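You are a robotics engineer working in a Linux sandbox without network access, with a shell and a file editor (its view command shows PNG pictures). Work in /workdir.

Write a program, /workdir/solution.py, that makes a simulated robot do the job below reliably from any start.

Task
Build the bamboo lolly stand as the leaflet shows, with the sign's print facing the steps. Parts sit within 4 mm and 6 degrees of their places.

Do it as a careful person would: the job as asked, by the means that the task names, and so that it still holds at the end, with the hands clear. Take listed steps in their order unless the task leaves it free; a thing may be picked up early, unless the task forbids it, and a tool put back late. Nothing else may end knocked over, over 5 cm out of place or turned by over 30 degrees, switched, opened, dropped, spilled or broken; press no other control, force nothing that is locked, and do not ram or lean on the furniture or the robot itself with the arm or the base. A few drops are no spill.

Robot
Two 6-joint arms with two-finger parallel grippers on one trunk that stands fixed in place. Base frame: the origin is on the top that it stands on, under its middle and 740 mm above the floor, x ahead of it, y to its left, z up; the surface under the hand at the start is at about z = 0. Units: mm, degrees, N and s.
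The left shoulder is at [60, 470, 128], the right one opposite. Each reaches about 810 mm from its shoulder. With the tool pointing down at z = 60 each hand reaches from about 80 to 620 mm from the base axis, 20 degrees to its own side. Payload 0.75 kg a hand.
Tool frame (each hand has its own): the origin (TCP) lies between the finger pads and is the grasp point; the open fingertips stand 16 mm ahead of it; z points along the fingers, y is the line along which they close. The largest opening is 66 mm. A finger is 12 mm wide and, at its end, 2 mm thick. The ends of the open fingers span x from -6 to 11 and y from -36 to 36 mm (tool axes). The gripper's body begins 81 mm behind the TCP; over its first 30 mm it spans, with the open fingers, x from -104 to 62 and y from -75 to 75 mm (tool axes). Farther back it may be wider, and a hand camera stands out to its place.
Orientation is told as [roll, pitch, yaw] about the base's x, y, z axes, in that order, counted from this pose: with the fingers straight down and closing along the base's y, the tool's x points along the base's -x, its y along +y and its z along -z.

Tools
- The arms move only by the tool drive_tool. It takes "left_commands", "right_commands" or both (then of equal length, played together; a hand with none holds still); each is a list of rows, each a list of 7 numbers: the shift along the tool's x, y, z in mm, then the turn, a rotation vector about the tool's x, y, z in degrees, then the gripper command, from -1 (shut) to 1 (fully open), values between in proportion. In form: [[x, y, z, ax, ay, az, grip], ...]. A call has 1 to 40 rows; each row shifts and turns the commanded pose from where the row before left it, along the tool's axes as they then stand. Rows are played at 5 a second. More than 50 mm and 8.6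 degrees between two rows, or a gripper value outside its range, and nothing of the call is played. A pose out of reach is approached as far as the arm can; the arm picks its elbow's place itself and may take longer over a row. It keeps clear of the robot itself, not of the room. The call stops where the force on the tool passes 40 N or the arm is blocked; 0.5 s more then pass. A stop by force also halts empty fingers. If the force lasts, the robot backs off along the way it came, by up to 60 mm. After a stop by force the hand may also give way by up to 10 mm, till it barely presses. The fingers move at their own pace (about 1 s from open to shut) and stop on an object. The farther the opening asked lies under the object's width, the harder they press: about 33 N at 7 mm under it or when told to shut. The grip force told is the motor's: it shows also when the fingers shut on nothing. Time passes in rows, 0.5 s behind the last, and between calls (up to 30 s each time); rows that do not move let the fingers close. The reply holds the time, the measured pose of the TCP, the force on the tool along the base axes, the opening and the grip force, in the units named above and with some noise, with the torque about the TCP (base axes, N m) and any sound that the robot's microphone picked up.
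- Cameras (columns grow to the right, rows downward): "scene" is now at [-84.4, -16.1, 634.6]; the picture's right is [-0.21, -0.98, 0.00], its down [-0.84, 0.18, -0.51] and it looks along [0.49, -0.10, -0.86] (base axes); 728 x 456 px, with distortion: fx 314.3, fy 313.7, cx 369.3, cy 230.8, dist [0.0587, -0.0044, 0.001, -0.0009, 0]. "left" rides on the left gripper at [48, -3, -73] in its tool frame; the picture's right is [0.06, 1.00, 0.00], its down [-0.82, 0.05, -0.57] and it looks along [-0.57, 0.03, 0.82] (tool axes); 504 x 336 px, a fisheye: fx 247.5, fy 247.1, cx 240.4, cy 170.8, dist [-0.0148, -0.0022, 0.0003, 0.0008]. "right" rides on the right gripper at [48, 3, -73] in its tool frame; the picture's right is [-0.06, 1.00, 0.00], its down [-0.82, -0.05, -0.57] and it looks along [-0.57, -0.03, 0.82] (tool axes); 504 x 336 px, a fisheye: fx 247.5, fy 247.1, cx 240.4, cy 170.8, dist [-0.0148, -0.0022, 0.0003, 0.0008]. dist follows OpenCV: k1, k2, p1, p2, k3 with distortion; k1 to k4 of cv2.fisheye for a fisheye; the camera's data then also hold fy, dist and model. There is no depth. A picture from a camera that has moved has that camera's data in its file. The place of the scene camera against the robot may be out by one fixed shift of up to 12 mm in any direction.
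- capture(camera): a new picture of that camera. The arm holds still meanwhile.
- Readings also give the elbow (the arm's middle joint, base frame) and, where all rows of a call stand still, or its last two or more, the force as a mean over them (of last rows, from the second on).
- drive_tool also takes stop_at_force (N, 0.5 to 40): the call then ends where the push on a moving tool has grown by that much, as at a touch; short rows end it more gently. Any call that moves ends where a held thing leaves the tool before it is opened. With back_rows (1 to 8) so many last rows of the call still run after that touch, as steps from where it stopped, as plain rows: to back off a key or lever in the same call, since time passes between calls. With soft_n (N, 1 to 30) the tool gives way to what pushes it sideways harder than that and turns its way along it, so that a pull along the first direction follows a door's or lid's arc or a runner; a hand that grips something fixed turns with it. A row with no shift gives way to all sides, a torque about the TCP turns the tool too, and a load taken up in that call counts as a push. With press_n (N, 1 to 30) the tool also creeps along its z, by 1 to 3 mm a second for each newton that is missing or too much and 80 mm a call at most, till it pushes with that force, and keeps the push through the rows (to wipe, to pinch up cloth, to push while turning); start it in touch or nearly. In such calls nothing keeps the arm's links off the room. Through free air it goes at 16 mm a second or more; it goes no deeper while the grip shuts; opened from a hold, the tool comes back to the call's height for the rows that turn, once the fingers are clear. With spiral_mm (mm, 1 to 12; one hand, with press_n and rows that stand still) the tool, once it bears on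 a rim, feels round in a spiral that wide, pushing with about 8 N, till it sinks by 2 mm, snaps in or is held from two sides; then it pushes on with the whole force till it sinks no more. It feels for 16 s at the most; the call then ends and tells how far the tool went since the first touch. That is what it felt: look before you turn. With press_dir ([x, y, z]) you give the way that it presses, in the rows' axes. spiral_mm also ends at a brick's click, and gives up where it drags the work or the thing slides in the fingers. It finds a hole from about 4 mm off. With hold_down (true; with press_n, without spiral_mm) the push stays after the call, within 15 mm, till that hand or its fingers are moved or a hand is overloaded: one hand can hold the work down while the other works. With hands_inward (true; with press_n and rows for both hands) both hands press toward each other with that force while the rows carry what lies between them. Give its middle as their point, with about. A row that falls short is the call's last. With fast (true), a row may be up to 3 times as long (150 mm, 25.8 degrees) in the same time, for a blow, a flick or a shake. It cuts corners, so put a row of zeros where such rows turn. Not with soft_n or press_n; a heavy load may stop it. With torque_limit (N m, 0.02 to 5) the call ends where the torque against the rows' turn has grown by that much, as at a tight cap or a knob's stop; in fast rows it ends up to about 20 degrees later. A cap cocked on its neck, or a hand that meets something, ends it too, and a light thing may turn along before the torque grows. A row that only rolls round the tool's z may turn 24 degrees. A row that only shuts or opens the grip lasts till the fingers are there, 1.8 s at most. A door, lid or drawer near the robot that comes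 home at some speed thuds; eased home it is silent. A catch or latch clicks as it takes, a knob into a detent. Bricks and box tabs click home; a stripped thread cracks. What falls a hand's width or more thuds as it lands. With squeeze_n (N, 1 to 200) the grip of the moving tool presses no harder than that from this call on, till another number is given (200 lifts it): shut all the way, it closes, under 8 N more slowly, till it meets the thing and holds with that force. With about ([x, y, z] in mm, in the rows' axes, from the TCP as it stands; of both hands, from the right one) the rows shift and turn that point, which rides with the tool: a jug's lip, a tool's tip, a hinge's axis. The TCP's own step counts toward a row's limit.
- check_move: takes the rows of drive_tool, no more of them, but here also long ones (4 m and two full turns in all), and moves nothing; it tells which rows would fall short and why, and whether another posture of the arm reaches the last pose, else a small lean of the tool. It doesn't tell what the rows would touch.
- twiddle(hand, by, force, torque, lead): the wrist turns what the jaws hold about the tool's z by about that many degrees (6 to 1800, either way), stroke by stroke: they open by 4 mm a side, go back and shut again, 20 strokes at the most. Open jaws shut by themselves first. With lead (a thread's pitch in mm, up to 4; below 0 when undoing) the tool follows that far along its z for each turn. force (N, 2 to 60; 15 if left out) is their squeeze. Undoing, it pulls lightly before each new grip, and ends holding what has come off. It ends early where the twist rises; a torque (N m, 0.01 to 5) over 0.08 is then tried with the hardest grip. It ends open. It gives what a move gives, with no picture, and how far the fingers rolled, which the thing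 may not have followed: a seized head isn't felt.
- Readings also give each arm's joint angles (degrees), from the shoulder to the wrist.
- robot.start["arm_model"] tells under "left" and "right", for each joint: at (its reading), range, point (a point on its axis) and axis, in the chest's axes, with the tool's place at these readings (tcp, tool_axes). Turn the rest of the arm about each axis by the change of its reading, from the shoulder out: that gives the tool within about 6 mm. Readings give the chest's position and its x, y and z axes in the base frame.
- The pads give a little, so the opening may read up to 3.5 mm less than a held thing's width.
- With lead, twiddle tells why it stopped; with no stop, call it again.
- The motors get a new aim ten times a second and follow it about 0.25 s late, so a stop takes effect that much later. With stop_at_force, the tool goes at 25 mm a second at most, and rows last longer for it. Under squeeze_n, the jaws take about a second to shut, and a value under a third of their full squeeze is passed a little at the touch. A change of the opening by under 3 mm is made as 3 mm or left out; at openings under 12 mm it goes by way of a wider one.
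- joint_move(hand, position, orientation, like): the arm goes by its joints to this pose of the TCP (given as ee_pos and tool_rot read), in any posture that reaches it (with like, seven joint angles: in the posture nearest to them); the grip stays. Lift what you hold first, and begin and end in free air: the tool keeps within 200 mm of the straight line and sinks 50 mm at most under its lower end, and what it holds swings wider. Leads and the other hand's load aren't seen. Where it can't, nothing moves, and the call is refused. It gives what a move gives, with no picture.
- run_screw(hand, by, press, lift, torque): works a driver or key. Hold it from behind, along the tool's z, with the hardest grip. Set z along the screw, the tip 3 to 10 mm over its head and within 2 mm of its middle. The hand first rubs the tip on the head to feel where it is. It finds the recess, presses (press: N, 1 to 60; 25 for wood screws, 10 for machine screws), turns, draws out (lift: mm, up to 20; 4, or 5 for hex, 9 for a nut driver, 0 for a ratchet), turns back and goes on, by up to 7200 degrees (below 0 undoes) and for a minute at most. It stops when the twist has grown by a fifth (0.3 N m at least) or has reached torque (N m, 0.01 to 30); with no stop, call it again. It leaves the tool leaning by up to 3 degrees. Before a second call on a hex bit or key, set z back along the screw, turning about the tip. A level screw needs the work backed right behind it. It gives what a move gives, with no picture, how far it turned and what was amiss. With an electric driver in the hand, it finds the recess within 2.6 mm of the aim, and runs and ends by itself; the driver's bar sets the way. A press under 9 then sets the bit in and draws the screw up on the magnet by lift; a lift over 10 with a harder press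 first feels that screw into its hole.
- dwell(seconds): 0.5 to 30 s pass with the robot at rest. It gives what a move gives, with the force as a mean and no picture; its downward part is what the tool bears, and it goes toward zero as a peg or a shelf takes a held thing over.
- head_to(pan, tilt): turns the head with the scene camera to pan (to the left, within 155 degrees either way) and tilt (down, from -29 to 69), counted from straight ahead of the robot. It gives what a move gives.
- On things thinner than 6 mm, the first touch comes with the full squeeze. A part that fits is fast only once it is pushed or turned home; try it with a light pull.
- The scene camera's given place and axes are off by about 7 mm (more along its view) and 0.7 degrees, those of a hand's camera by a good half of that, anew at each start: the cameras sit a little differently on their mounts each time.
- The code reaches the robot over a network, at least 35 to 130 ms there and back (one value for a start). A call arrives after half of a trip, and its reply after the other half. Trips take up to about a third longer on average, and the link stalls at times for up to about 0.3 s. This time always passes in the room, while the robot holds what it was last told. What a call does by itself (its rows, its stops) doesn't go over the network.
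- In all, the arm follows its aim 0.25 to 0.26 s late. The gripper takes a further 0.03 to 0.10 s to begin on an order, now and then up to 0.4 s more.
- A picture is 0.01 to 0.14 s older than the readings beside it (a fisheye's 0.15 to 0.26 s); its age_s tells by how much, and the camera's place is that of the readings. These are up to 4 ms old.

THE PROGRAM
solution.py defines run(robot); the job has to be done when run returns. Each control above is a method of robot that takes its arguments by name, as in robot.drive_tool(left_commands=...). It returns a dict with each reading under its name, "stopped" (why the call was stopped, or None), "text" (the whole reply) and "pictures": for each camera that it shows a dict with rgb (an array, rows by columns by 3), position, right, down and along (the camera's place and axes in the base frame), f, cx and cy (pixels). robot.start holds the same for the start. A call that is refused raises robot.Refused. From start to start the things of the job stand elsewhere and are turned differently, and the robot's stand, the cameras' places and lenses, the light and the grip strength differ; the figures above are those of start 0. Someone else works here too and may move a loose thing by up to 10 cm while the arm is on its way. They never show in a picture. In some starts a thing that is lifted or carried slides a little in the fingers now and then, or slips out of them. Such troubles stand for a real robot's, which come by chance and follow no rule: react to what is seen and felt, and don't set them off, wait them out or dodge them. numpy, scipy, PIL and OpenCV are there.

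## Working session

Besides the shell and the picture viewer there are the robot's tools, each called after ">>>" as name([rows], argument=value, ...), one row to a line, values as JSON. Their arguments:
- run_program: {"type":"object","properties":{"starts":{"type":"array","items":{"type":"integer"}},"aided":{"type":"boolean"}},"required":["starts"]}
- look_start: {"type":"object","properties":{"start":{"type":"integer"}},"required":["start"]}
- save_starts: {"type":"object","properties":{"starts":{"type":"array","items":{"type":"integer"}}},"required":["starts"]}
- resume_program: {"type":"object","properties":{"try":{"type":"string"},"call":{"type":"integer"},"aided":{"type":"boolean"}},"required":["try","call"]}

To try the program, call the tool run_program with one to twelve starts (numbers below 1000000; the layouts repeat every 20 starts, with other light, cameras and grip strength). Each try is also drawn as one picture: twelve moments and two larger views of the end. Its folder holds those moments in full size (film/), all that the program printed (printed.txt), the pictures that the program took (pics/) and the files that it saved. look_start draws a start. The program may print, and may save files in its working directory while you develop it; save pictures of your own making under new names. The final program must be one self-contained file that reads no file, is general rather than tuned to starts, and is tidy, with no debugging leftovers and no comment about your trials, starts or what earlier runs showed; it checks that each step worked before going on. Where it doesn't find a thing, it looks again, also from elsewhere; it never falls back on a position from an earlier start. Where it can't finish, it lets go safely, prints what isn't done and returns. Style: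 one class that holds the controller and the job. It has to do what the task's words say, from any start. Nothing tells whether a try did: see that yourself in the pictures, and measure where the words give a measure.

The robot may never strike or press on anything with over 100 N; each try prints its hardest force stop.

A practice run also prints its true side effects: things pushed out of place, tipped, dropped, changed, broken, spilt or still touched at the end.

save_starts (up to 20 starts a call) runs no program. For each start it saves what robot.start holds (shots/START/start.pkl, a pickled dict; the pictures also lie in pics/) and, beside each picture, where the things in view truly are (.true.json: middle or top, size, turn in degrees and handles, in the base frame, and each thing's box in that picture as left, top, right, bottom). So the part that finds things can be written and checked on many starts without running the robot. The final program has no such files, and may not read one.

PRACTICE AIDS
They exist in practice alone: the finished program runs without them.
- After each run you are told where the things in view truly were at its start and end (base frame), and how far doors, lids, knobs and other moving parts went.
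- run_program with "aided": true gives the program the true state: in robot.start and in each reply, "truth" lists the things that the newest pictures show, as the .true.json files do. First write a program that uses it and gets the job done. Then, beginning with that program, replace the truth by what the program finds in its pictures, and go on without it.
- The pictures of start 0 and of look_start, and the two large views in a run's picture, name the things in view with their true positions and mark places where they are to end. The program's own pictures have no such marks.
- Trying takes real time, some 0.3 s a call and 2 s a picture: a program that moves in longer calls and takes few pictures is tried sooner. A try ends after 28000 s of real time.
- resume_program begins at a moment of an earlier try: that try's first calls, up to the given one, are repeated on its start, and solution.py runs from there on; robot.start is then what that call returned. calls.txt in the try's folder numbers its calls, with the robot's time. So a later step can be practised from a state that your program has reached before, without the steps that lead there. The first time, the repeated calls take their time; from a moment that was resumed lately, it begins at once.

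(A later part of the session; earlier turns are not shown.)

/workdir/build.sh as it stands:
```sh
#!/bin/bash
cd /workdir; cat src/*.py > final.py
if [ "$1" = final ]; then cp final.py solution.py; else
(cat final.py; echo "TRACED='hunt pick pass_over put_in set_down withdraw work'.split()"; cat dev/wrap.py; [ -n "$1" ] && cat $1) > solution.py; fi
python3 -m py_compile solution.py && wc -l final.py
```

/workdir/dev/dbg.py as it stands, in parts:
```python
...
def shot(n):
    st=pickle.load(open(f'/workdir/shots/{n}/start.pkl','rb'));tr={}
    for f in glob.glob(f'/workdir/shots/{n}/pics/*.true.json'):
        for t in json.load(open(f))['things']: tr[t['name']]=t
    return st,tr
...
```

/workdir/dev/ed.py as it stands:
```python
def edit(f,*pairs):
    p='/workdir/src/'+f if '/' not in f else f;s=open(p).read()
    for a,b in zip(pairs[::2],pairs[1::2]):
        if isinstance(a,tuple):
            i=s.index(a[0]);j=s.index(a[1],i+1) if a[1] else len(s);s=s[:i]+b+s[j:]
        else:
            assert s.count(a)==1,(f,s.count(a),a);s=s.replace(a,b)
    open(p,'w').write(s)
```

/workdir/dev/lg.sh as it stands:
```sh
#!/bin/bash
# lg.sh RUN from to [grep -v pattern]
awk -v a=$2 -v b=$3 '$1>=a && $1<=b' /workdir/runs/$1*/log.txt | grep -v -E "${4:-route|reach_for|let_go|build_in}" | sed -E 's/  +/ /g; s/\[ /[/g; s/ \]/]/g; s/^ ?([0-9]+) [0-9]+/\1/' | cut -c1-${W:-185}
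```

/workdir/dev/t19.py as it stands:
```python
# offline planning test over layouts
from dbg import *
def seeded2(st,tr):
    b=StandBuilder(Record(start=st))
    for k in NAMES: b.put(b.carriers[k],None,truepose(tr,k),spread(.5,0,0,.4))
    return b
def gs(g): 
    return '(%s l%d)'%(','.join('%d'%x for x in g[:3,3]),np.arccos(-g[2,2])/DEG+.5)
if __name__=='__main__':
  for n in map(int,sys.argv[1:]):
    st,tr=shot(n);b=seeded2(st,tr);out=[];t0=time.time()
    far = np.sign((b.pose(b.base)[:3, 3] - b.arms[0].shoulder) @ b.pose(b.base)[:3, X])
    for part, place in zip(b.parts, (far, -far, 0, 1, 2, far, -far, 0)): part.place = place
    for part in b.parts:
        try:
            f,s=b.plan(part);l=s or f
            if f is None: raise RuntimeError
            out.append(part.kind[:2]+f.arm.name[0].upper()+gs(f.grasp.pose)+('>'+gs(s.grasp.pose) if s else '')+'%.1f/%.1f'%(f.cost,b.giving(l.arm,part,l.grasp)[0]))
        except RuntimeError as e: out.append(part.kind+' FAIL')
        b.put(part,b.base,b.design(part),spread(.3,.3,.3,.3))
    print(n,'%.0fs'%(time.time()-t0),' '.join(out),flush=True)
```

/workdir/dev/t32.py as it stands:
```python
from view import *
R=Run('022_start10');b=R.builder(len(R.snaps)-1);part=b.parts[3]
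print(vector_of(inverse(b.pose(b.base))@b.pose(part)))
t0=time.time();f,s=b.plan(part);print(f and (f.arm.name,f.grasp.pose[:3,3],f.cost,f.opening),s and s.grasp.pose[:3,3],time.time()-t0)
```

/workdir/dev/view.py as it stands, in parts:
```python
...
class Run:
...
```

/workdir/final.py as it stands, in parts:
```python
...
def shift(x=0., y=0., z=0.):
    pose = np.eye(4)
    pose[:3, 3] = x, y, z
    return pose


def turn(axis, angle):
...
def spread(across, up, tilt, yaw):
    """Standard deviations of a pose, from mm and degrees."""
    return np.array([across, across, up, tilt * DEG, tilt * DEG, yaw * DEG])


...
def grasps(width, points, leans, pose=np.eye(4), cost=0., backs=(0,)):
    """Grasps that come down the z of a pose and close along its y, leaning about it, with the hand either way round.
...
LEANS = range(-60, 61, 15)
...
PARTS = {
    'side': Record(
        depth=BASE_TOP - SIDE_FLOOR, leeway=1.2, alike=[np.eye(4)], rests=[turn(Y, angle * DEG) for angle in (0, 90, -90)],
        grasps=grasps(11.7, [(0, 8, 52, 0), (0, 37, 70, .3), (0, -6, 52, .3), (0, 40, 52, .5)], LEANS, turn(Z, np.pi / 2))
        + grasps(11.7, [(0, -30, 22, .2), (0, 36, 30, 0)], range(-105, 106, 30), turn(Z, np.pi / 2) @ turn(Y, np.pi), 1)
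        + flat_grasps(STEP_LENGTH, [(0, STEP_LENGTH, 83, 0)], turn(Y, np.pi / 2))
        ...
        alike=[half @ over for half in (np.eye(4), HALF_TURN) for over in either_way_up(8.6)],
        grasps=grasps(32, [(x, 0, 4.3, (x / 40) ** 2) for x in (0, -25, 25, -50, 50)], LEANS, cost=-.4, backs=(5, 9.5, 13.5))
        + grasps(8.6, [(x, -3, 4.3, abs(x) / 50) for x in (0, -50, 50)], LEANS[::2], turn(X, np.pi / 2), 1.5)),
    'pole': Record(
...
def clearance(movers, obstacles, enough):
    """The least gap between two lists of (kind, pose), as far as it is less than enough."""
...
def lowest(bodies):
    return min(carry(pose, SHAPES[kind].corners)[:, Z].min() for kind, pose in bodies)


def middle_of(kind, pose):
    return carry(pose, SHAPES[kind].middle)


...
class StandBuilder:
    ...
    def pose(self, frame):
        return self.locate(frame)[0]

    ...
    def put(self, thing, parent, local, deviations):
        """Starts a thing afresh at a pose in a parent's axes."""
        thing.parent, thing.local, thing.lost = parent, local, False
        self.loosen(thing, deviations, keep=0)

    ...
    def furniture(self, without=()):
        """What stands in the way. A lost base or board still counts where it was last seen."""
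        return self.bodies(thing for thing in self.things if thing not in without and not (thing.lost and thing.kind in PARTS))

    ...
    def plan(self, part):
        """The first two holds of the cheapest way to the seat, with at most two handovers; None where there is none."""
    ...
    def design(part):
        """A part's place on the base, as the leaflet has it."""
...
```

```bash
cd /workdir/dev; cat > t33.py <<'E'
# coverage of grasps for parts lying on the table near the furniture
from t19 import *
rng=np.random.default_rng(1);kind=sys.argv[1];idx={'side':1,'rail':3,'pole':6,'sign':7}[kind];bad=0;N=0;t0=time.time()
for n in range(0,20,2):
    st,tr=shot(n);b=seeded2(st,tr)
    far = np.sign((b.pose(b.base)[:3, 3] - b.arms[0].shoulder) @ b.pose(b.base)[:3, X])
    for part, place in zip(b.parts, (far, -far, 0, 1, 2, far, -far, 0)): part.place = place
    for part in b.parts[:idx]: b.put(part,b.base,b.design(part),spread(.3,.3,.3,.3))
    part=b.parts[idx];obs=b.furniture([part]);k=0
    while k<int(sys.argv[2]):
        rests=PARTS[kind].rests[:1] if kind=='rail' else PARTS[kind].rests[1:3]
        rest=rests[rng.integers(len(rests))]
        P=shift(rng.uniform(150,480),rng.uniform(-350,350),-lowest([(kind,rest)]))@turn(Z,rng.uniform(0,7))@rest
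        c=clearance([(kind,P)],obs,30)
        if not 0<c<25: continue
        k+=1;N+=1;b.put(part,None,P,spread(.3,.3,.3,.3));f,s=b.plan(part)
        if f is None: bad+=1;print(n,'none',middle_of(kind,P),'gap %.0f'%c)
print(kind,bad,'of',N,'%.0fs'%(time.time()-t0))
E
(timeout 500 python3 t33.py rail 5 > o1.txt 2>&1; timeout 250 python3 t33.py pole 4 >> o1.txt 2>&1) & (timeout 250 python3 t33.py side 4 > o2.txt 2>&1; timeout 300 python3 t33.py sign 4 >> o2.txt 2>&1); wait; cat o1.txt o2.txt
```

```text
2 none [211.98 -75.26   4.3 ] gap 10
14 none [425.26 228.7    4.3 ] gap 4
rail 2 of 50 127s
4 none [343.4  196.38   8.9 ] gap 6
10 none [442.62 222.21   8.9 ] gap 12
12 none [326.73 172.06   8.9 ] gap 7
14 none [545.55 241.56   8.9 ] gap 6
18 none [472.66  -0.51   8.9 ] gap 7
pole 5 of 40 239s
4 none [ 241.98 -104.76    5.85] gap 2
8 none [ 493.44 -310.4     5.85] gap 7
side 2 of 40 52s
10 none [ 467.79 -145.93    5.8 ] gap 5
sign 1 of 40 54s
```

```bash
cd /workdir; W=220 dev/lg.sh 022_start6 285 312 'zzz'; cat dev/tr.py; python3 dev/tr.py 022_start6 'rail board'; python3 dev/tr.py 022_start1 'rail board'
```

```text
287 59.0R[ba:80 si1:83] 59.1L[ba:99 si1:81] 59.2S[ba:98 si1:96] miss [0.3 -0.4 -0. 0.2 -0.5 0.4] sd0.61
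288 grip l 36 36.3
289 move l [-5.3 12.7 53.2] err [-0. -0.3 0.1] [0.3 -0.1 2.1]
293 60.0R[ba:80 si1:91] 60.1L[ba:99 si1:93] 60.2S[ba:99 si1:90]
293 plan ra2 right (-1,0,9 l30-) 0.6 None
293 pick ra2
293 route l 1 [-25. -24. 96. 2. 110. 9.]
295 grip l 66 66.0
295 route r 3 [60. 15. 106. -19. 84. 152.]
300 61.0R[raB:99 ra2:99] 61.1S[raB:99 ra2:99]
301 move r [0.7 -13.8 -26.1] err [0.1 0.2 -0.2] [-0.7 0.3 -1.1]
304 62.0R[raB:99 ra2:99] 62.1S[raB:99 ra2:99]
305 move r [1.2 -11.6 -19.4] err [-0.1 -0.1 0.4] [-0.2 -0.8 -0.5]
307 63.0R[ra2:99]
308 grip r 0 31.2
309 !! drive_tool stopped in row 8 (right hand): the held thing left the tool; the commanded pose is now the measured one []
309 XX LookupError the rail has slipped from the fingers
309 withdraw left
309 withdraw right
309 work
311 FOLLOW raB 0.19 -> 0.70 LOST [0. 0. 0. 0. 0. 0.]
311 SEARCH raB 0 [368.9 -267.8 0. 0. -0. -88.4]
311 route r 1 [26. -23. 95. -3. 107. -10.]
# tr.py RUN name : when did a thing truly move
from view import *
R=Run(sys.argv[1]);last=None
for n,(name,kw,o) in enumerate(R.log,1):
    for t in o.get('truth',[]):
        if t['name']==sys.argv[2] and name=='capture':
            v=np.r_[t['centre'],t['yaw']]
            if last is None or abs(v-last).max()>1.1: print(n,v);last=v
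3 [ 359. -264.   12.  -88.]
311 [ 369. -264.   12.  -88.]
3 [ 300. -229.   12.  -89.]
280 [ 307. -228.   12.  -89.]
```

```bash
cd /workdir; W=220 dev/lg.sh 022_start1 262 282 'zzz'; cd dev; cat > t34.py <<'E'
from view import *
R=Run(sys.argv[1])
for n in range(int(sys.argv[2]),int(sys.argv[3])+1):
    name,kw,o=R.log[n-1]
    if name=='capture':
        print(n,'cap',kw,[(t['name'][:9],t['centre'],t['yaw'],t['tilt']) for t in o.get('truth',[]) if t['name'] in sys.argv[4:]]);continue
    print(n,name,len(kw.get('right_commands',[])),o['right_ee_pos'],o['right_tool_rot'],o['right_force'],o['right_gripper_width'],o['stopped'])
E
python3 t34.py 022_start6 302 312 'rail board' 'slotted rail'; python3 view.py 022_start6 63.0 raw=1 z=1.6
```

```text
264 55.0L[ba:96 ra2:99] 55.1R[ba:99 ra2:99] 55.2S[ba:94 ra2:99]
264 plan ra3 right (0,0,9 l15-) 0.2 None
264 pick ra3
264 route l 1 [-23. -23. 95. -2. 110. 10.]
265 route r 3 [37. -7. 129. 18. 51. -61.]
269 56.0R[raB:82 ra3:99] 56.1S[raB:96 ra3:99]
270 move r [0.3 9.1 -30.3] err [0.1 -0.1 -0.6] [-0.2 0.6 0.]
273 57.0R[raB:93 ra3:85] 57.1S[raB:96 ra3:99]
274 move r [0.3 6.1 -22.9] err [-0.1 0.1 0.] [0.2 0.1 -1.1]
276 58.0R[raB:35 ra3:81]
277 grip r 0 31.2
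278 move r [0. 0. 45.] err [0.6 -0.2 0.3] [2. 0.8 0.6]
281 59.0R[ba:16 raB:1 ra3:99 ra4:15] 59.1S[raB:25 ra3:91 ra4:48 si7:15] ra3[-0.1 -0.8 0.3 -0.5 0.4 0.]
281 plan ra3 right (-1,0,8 l15-) 0.0 None
281 put_in right ra3
281 route r 2 [63. 38. 52. 7. 78. -24.]
263 54.0R[ra3:73] 54.1S[ra3:73]
263 plan ra3 right (-3,0,7 l30+) 0.0 None
263 put_in right ra3
263 route r 3 [77. 36. 61. -30. 73. -108.]
264 DROP ra3 [314.9 -41.3 292.6]
266 XX LookupError the rail has slipped from the fingers
266 withdraw left
266 withdraw right
266 work
268 route r 1 [25. -23. 96. -1. 108. -13.]
270 grip r 66 65.9
276 57.0S[] 57.1L[] 57.2R[]
276 hunt ra3
280 58.0L[] 58.1R[] 58.2S[]
280 SEARCH ra3 1 LOST
280 route r 1 [48. 5. 92. 13. 87. -12.]
281 route l 2 [-53. 3. 110. -37. 50. 16.]
262 grip r 0 31.2
263 move r [0. 0. 45.] err [-0.1 -0.1 0.] [0.3 0.1 -0.3]
266 55.0R[ra2:96] 55.1S[ra2:95]
266 plan ra2 right (-2,0,9 l30-) 0.0 None
266 put_in right ra2
266 route r 3 [75. 31. 74. -28. 81. 103.]
271 56.0R[ba:87 ra2:95] 56.1S[ba:95 ra2:99] ba[0.2 -0.6 -0. 0. -0. 0.2] miss [0.7 -1.6 50.9 0.7 -1.8 51.2] sd1.11
271 route l 2 [-38. 35. 50. -33. 105. 79.]
276 57.0L[ba:58 ra2:85] 57.1R[ba:82 ra2:92] 57.2S[ba:93 ra2:92] ra2[-0.3 -0. -0. -0.9 0.1 0.] miss [0.7 -2. 48.1 0.6 -2.1 48.7] sd0.54
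277 move r [-0.6 2.1 -16.9] err [0.2 0.1 0.5] [-0. -0.9 -0.7]
277 route l 3 [-36. 21. 72. -51. 84. -119.]
262 53.0S[] 53.1L[] 53.2R[]
262 hunt ra3
266 54.0L[] 54.1R[] 54.2S[]
266 SEARCH ra3 1 LOST
266 route r 1 [22. -18. 117. 22. 86. -31.]
267 route l 2 [-66. 34. 55. -28. 62. -40.]
272 55.0L[] 55.1R[] 55.2S[]
272 SEARCH ra3 5 [260.8 -232.2 20.5 2.6 -1.4 89.2]
272 surveyed 11100000
272 truth ra3 [266.0, -230.0, 25.0] -90.0 3 est-true [-5.1 -2.4 -0.2]
272 plan ra3 right (1,0,9 l0+) 0.0 None
272 pick ra3
272 route l 2 [-23. -25. 96. -2. 107. 15.]
273 route r 1 [48. -4. 123. 4. 56. -44.]
277 56.0R[ra3:99] 56.1S[ra3:99]
278 move r [-0.9 2.6 -31.1] err [-0.1 0.1 -0.4] [1.1 -1.1 -1.2]
281 57.0R[ra3:99] 57.1S[ra3:99]
282 move r [-1.1 1.7 -22.6] err [-0.1 -0.1 0.2] [0.1 -0.2 -0.6]
302 dwell 0 [272.5, -246.8, 46.5] [2.8, -30.1, -86.8] [-0.5, 1.3, 2.5] 56.5 None
303 cap {'camera': 'right'} [('slotted r', [271.0, -267.0, 23.0], -88.0, 0), ('slotted r', [333.0, -265.0, 23.0], -88.0, 0), ('slotted r', [395.0, -262.0, 23.0], -88.0, 0), ('rail boar', [359.0, -264.0, 12.0], -88.0, 0)]
304 cap {'camera': 'scene'} [('slotted r', [271.0, -267.0, 23.0], -88.0, 0), ('slotted r', [333.0, -265.0, 23.0], -88.0, 0), ('slotted r', [395.0, -262.0, 23.0], -88.0, 0), ('rail boar', [359.0, -264.0, 12.0], -88.0, 0)]
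305 drive_tool 6 [273.9, -259.1, 26.4] [3.1, -30.2, -87.2] [-0.5, -0.4, 2.1] 56.5 None
306 dwell 0 [273.9, -259.3, 26.2] [3.1, -30.3, -87.2] [-1.2, -0.3, 3.4] 56.5 None
307 cap {'camera': 'right'} [('slotted r', [271.0, -267.0, 23.0], -88.0, 0), ('slotted r', [333.0, -265.0, 23.0], -88.0, 0), ('slotted r', [395.0, -262.0, 23.0], -88.0, 0), ('rail boar', [359.0, -264.0, 12.0], -88.0, 0)]
308 drive_tool 2 [272.9, -259.5, 26.2] [2.8, -30.3, -87.0] [-2.2, 2.0, 7.6] 31.2 None
309 drive_tool 10 [273.5, -259.7, 71.0] [3.2, -30.2, -87.3] [0.0, 1.0, 0.7] 0.0 stopped in row 8 (right hand): the held thing left the tool; the commanded pose is now the measured one
310 dwell 0 [273.5, -259.8, 70.9] [3.2, -30.2, -87.3] [0.3, 0.0, 0.5] 0.0 None
311 cap {'camera': 'scene'} [('slotted r', [270.0, -268.0, 23.0], -88.0, 0), ('slotted r', [344.0, -265.0, 23.0], -88.0, 0), ('slotted r', [406.0, -262.0, 23.0], -88.0, 0), ('rail boar', [369.0, -264.0, 12.0], -88.0, 0)]
312 joint_move 0 [273.5, -259.9, 70.9] [3.2, -30.3, -87.3] [0.5, 1.4, -1.4] 0.0 None
63.0 b:-- pb:-- rb:75 s:-- s:-- r:99 r:99 r:-- p:-- p:-- s:-- F:0.98
```

View /workdir/dev/m1.png

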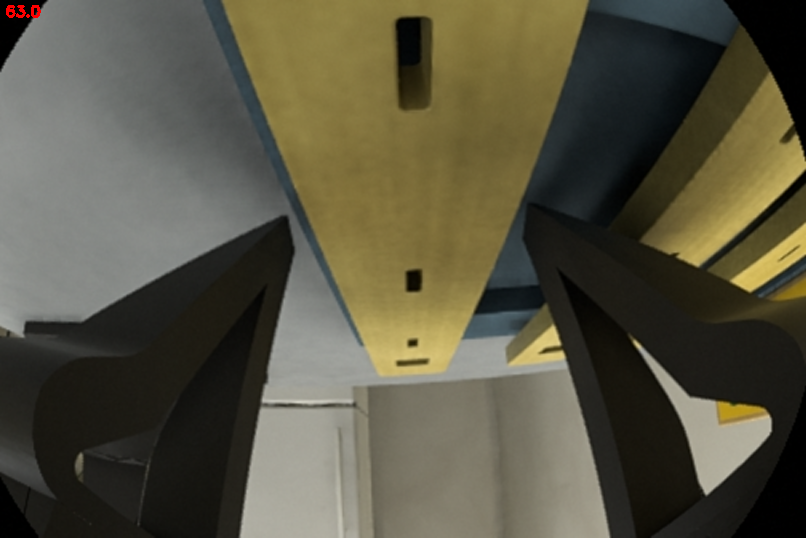

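```bash
cd /workdir/dev; python3 - <<'E'
from ed import edit
edit('a_head.py',
"grasps=grasps(32, [(x, 0, 4.3, (x / 40) ** 2) for x in (0, -25, 25, -50, 50)], LEANS, cost=-.4, backs=(5, 9.5, 13.5))\n",
"grasps=grasps(32, [(x, 0, 4.3, (x / 40) ** 2) for x in (0, -25, 25, -50, 50, -103, 103)],\n                      LEANS, cost=-.7, backs=(6.5, 10, 13.5))\n")
E
python3 t32.py; cd ..; ./build.sh final; awk 'length>120{n++} length>130{m++} END{print n, m}' final.py; awk 'length>120{print FILENAME":"FNR": "length}' src/*.py | awk -F: '{print $1}' | uniq -c; python3 -m pyflakes final.py 2>&1 | head; python3 -m pycodestyle --max-line-length=130 final.py 2>&1 | head -3; grep -n "view.marks\|\.marks" final.py
```

```text
[ 37.6  114.42  -0.39  -0.01  -0.    -3.12]
('right', array([-106.38,    0.  ,   17.8 ]), np.float64(11.19745279420806), 56) [-4.66  0.    9.12] 3.6715164184570312
1642 final.py
49 7
      8 src/a_head.py
      3 src/b_state.py
      4 src/c_vision.py
     10 src/d_search.py
      3 src/e_motion.py
     14 src/f_plan.py
      7 src/g_job.py
python3.13: No module named pyflakes
python3.13: No module named pycodestyle
762:            view.marks = marks
```

```bash
cd /workdir; awk 'length>120{print FILENAME":"FNR":"$0}' src/*.py | cut -c5-; python3 - <<'E'
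import ast,collections
src=open('/workdir/final.py').read();t=ast.parse(src)
names=collections.Counter(n.id for n in ast.walk(t) if isinstance(n,ast.Name))
attrs=collections.Counter(n.attr for n in ast.walk(t) if isinstance(n,ast.Attribute))
for n in ast.walk(t):
    if isinstance(n,ast.FunctionDef) and names[n.name]+attrs[n.name]==0: print('unused def',n.name)
print('once',[k for k,v in names.items() if v==1 and k not in dir(__builtins__) and not any(isinstance(n,ast.FunctionDef) and n.name==k for n in ast.walk(t))])
for f in ast.walk(t):
    if isinstance(f,ast.FunctionDef):
        st={n.id for n in ast.walk(f) if isinstance(n,ast.Name) and isinstance(n.ctx,ast.Store)}|{a.arg for a in f.args.args}
        ld={n.id for n in ast.walk(f) if isinstance(n,ast.Name) and isinstance(n.ctx,ast.Load)}
        if st-ld-{'_'}: print(f.name,st-ld-{'_'})
E
```

```text
a_head.py:155:    return Record(solids=solids, corners=np.vstack([hull.corners for hull in hulls]), edges=np.concatenate([solid.edges for solid in solids]),
a_head.py:229:    return [Record(pose=shift(*point) @ pose @ turn(Y, lean * DEG) @ turn(X, np.pi) @ turn(Z, roll) @ shift(-back / 4, 0, -back),
a_head.py:236:    return [grasp for face in (0, np.pi) for grasp in grasps(width, points, LEANS[2:-2], pose @ turn(Y, face), 1, (8, 11, 13))]
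a_head.py:245:        depth=BASE_TOP - SIDE_FLOOR, leeway=1.2, alike=[np.eye(4)], rests=[turn(Y, angle * DEG) for angle in (0, 90, -90)],
a_head.py:246:        grasps=grasps(11.7, [(0, 8, 52, 0), (0, 37, 70, .3), (0, -6, 52, .3), (0, 40, 52, .5)], LEANS, turn(Z, np.pi / 2))
a_head.py:259:        grasps=grasps(17.8, [(0, 0, 135, .4), (0, 0, 110, 0), (0, 0, 80, .1), (0, 0, 40, .6)], range(15, 121, 15), backs=(0, 9.5))),
a_head.py:347:        for index in np.flatnonzero(np.linalg.norm(middles - middle_of(kind, pose), axis=1) < radii + one.radius + least):
a_head.py:352:                least = min(least, gap(other, carry(relative, one.points)), gap(one, carry(inverse(relative), other.points)))
b_state.py:17:        self.parts = [self.add_thing(kind, self.carriers[board], pose, spread(.5, .3, .3, .3)) for kind, board, pose in KIT]
b_state.py:44:        thing = self.add_frame(parent, local, deviations, kind=kind, lost=parent is None, fits=[], place=None, done=False)
b_state.py:155:        return self.bodies(thing for thing in self.things if thing not in without and not (thing.lost and thing.kind in PARTS))
c_vision.py:42:                located += [(kind, self.pose(thing), jaw) for kind, jaw in self.hand_bodies(np.eye(4), view.arm.width)[:2]]
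c_vision.py:52:            shares = (np.arange(counts.sum()) - np.repeat(counts.cumsum() - counts, counts) + .5) / np.repeat(counts, counts)
c_vision.py:73:        own = np.array([SHAPES[getattr(thing, 'kind', 'fingertip')].solids[0].material for thing in things])[marks.owner]
c_vision.py:243:        """A thing that fits badly is followed if it has shifted a little or slid in the fingers, and else counts as lost."""
d_search.py:29:        free, material = (cv2.resize(rows.reshape(pixels.shape[:2]).astype(np.float32), size, interpolation=cv2.INTER_NEAREST_EXACT)
d_search.py:33:            chances[cv2.dilate(np.isin(material, (known, PAPER, ROOM)).astype(np.uint8), np.ones((5, 5))) > 0, known - WOOD] *= .35
d_search.py:37:        """Random poses of a thing: at rest with one of its points on a pixel of its colour, or near where it is held."""
d_search.py:41:            turns = Rotation.from_rotvec(np.outer(draw.normal(size=count) * draw.random(count), tool[:3, Y])).as_matrix()
d_search.py:76:        for size, keep in zip(np.geomspace(12 if thing.kind in PARTS else 20, 1.5, 24), np.geomspace(500, 60, 24).astype(int)):
d_search.py:83:                steps = self.random.normal(size=(keep, 6)) * spread(size / 2, loose * size / 3, loose * size / 2, size / 2)
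d_search.py:129:        """Turns the sign's model if the print shows on its other face, or with the green line under the red. True if so."""
d_search.py:171:            self.travel(holder, self.joints_for(holder, shift(230, side * 150, 330) @ turn(Z, -side * 50 * DEG) @ turn(Y, np.pi)))
d_search.py:185:                options = list(islice(self.outlooks(arm, spot, (230, 600), (.5, 1.3), self.obstacles(arm)), 1 + 2 * attempt))
d_search.py:191:        """Looks over the table with the arms aside, searches for whatever is lost, and notes which parts are in place."""
e_motion.py:10:        loads = (1, pivots[1:3].mean(0), 7.85), (2, pivots[2:4].mean(0), 7.35), (4, tool[:3, 3] - 110 * tool[:3, Z], 7.85)
e_motion.py:17:        """Plays commanded poses as rows, and checks that the arm arrives. If not, the commanded pose is set anew next time."""
e_motion.py:179:        ways = [shift(z=45) @ tool] if arm.part else [tool @ shift(z=-STAND_OFF), tool @ shift(z=-25), shift(z=30) @ tool]
f_plan.py:33:                beside = clearance([(kind, shift(z=6) @ finger) for kind, finger in gripping[:4]] + standing[:4], obstacles, 8)
f_plan.py:43:        return self.fit_grasp(arm, part, grasp, [pose @ alike for alike in PARTS[part.kind].alike], 45, self.furniture([part]))
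f_plan.py:47:        return self.fit_grasp(arm, part, grasp, [seat @ alike for alike in kind.alike], kind.depth + 35, self.furniture([part]), held)
f_plan.py:61:            pose = motion(self.random.uniform([170, -90, 170, -.35, -.6, -.7], [340, 90, 330, .35, .6, .7])) @ upright @ centre
f_plan.py:62:            stances = [self.stance(arm, pose @ grasp @ shift(z=-back)) for arm, grasp in holds for back in (0, STAND_OFF)]
f_plan.py:74:        """The taker's hold with the pose at which it gets the part from the giver; None if the hands don't fit together."""
f_plan.py:101:            return hold.grasp.cost + 2.2 * self.giving(hold.arm, part, hold.grasp, hold.grasp is firsts[0].grasp and bool(holder))[0]
f_plan.py:104:            return sorted((hold for hold in some if hold.arm is arm and hold.cost < np.inf), key=lambda hold: hold.cost)[:count]
f_plan.py:115:                           for first in cheapest(firsts, arm, 6) for middle in between_them for last in cheapest(holds, arm, 12)]
f_plan.py:139:        """Joint angles from which a free hand looks at a point with room to spare, each with its cost, the easy ones first."""
f_plan.py:143:            eye = target + distance * np.array([np.cos(azimuth) * np.cos(rise), np.sin(azimuth) * np.cos(rise), np.sin(rise)])
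f_plan.py:144:            joints, cost = self.stance(arm, aimed(eye, target, roll) @ turn(X, -12 * DEG) @ inverse(self.local(arm.eye)))
f_plan.py:147:        return (option for option in sorted(options, key=lambda option: option[0]) if self.room(arm, option[1], obstacles, 40) >= 40)
f_plan.py:158:        options = list(islice(self.outlooks(arm, target, (170, 360), (.15, 1), self.obstacles(arm) + busy, azimuths), 24))
g_job.py:13:            return [(side, np.array([0, (part.place - 1) * STEP_LENGTH, STEP_HEIGHTS[part.place] + TENON])) for side in below]
g_job.py:38:        pose = max((pose @ alike for alike in PARTS[part.kind].alike), key=lambda each: np.trace(each[:3, :3].T @ now[:3, :3]))
g_job.py:107:            for x, y, yaw in self.random.uniform([60, -500, -np.pi], [520, 500, np.pi], (2500 * (hand_low > low - 12), 3)):
g_job.py:110:                if self.stance(arm, pose @ grasp.pose)[1] < 3 and clearance([(part.kind, pose)] + hand, obstacles, 15) >= 15:
g_job.py:127:        if self.room(watcher, None, self.arm_bodies(arm, self.joints_for(arm, chosen @ inverse(self.local(part)))), 90) < 90:
g_job.py:177:            self.move(arm, shift(z=depth + 28 - self.misses(part, self.seat(part))[:, Z].min()) @ self.pose(arm.tool), step=6)
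g_job.py:202:        """The parts that are still to be put in, in the leaflet's order. One that carries finished parts is left alone."""
unused def __init__
once ['movers', 'image', 'leans', 'backs', 'block_diag', 'kinds', 'more', 'slack', 'action', 'StandBuilder', 'caution', 'jiggle', 'arguments', 'gaussian_filter1d', 'rises', 'without', 'lift', 'some', 'record']
```

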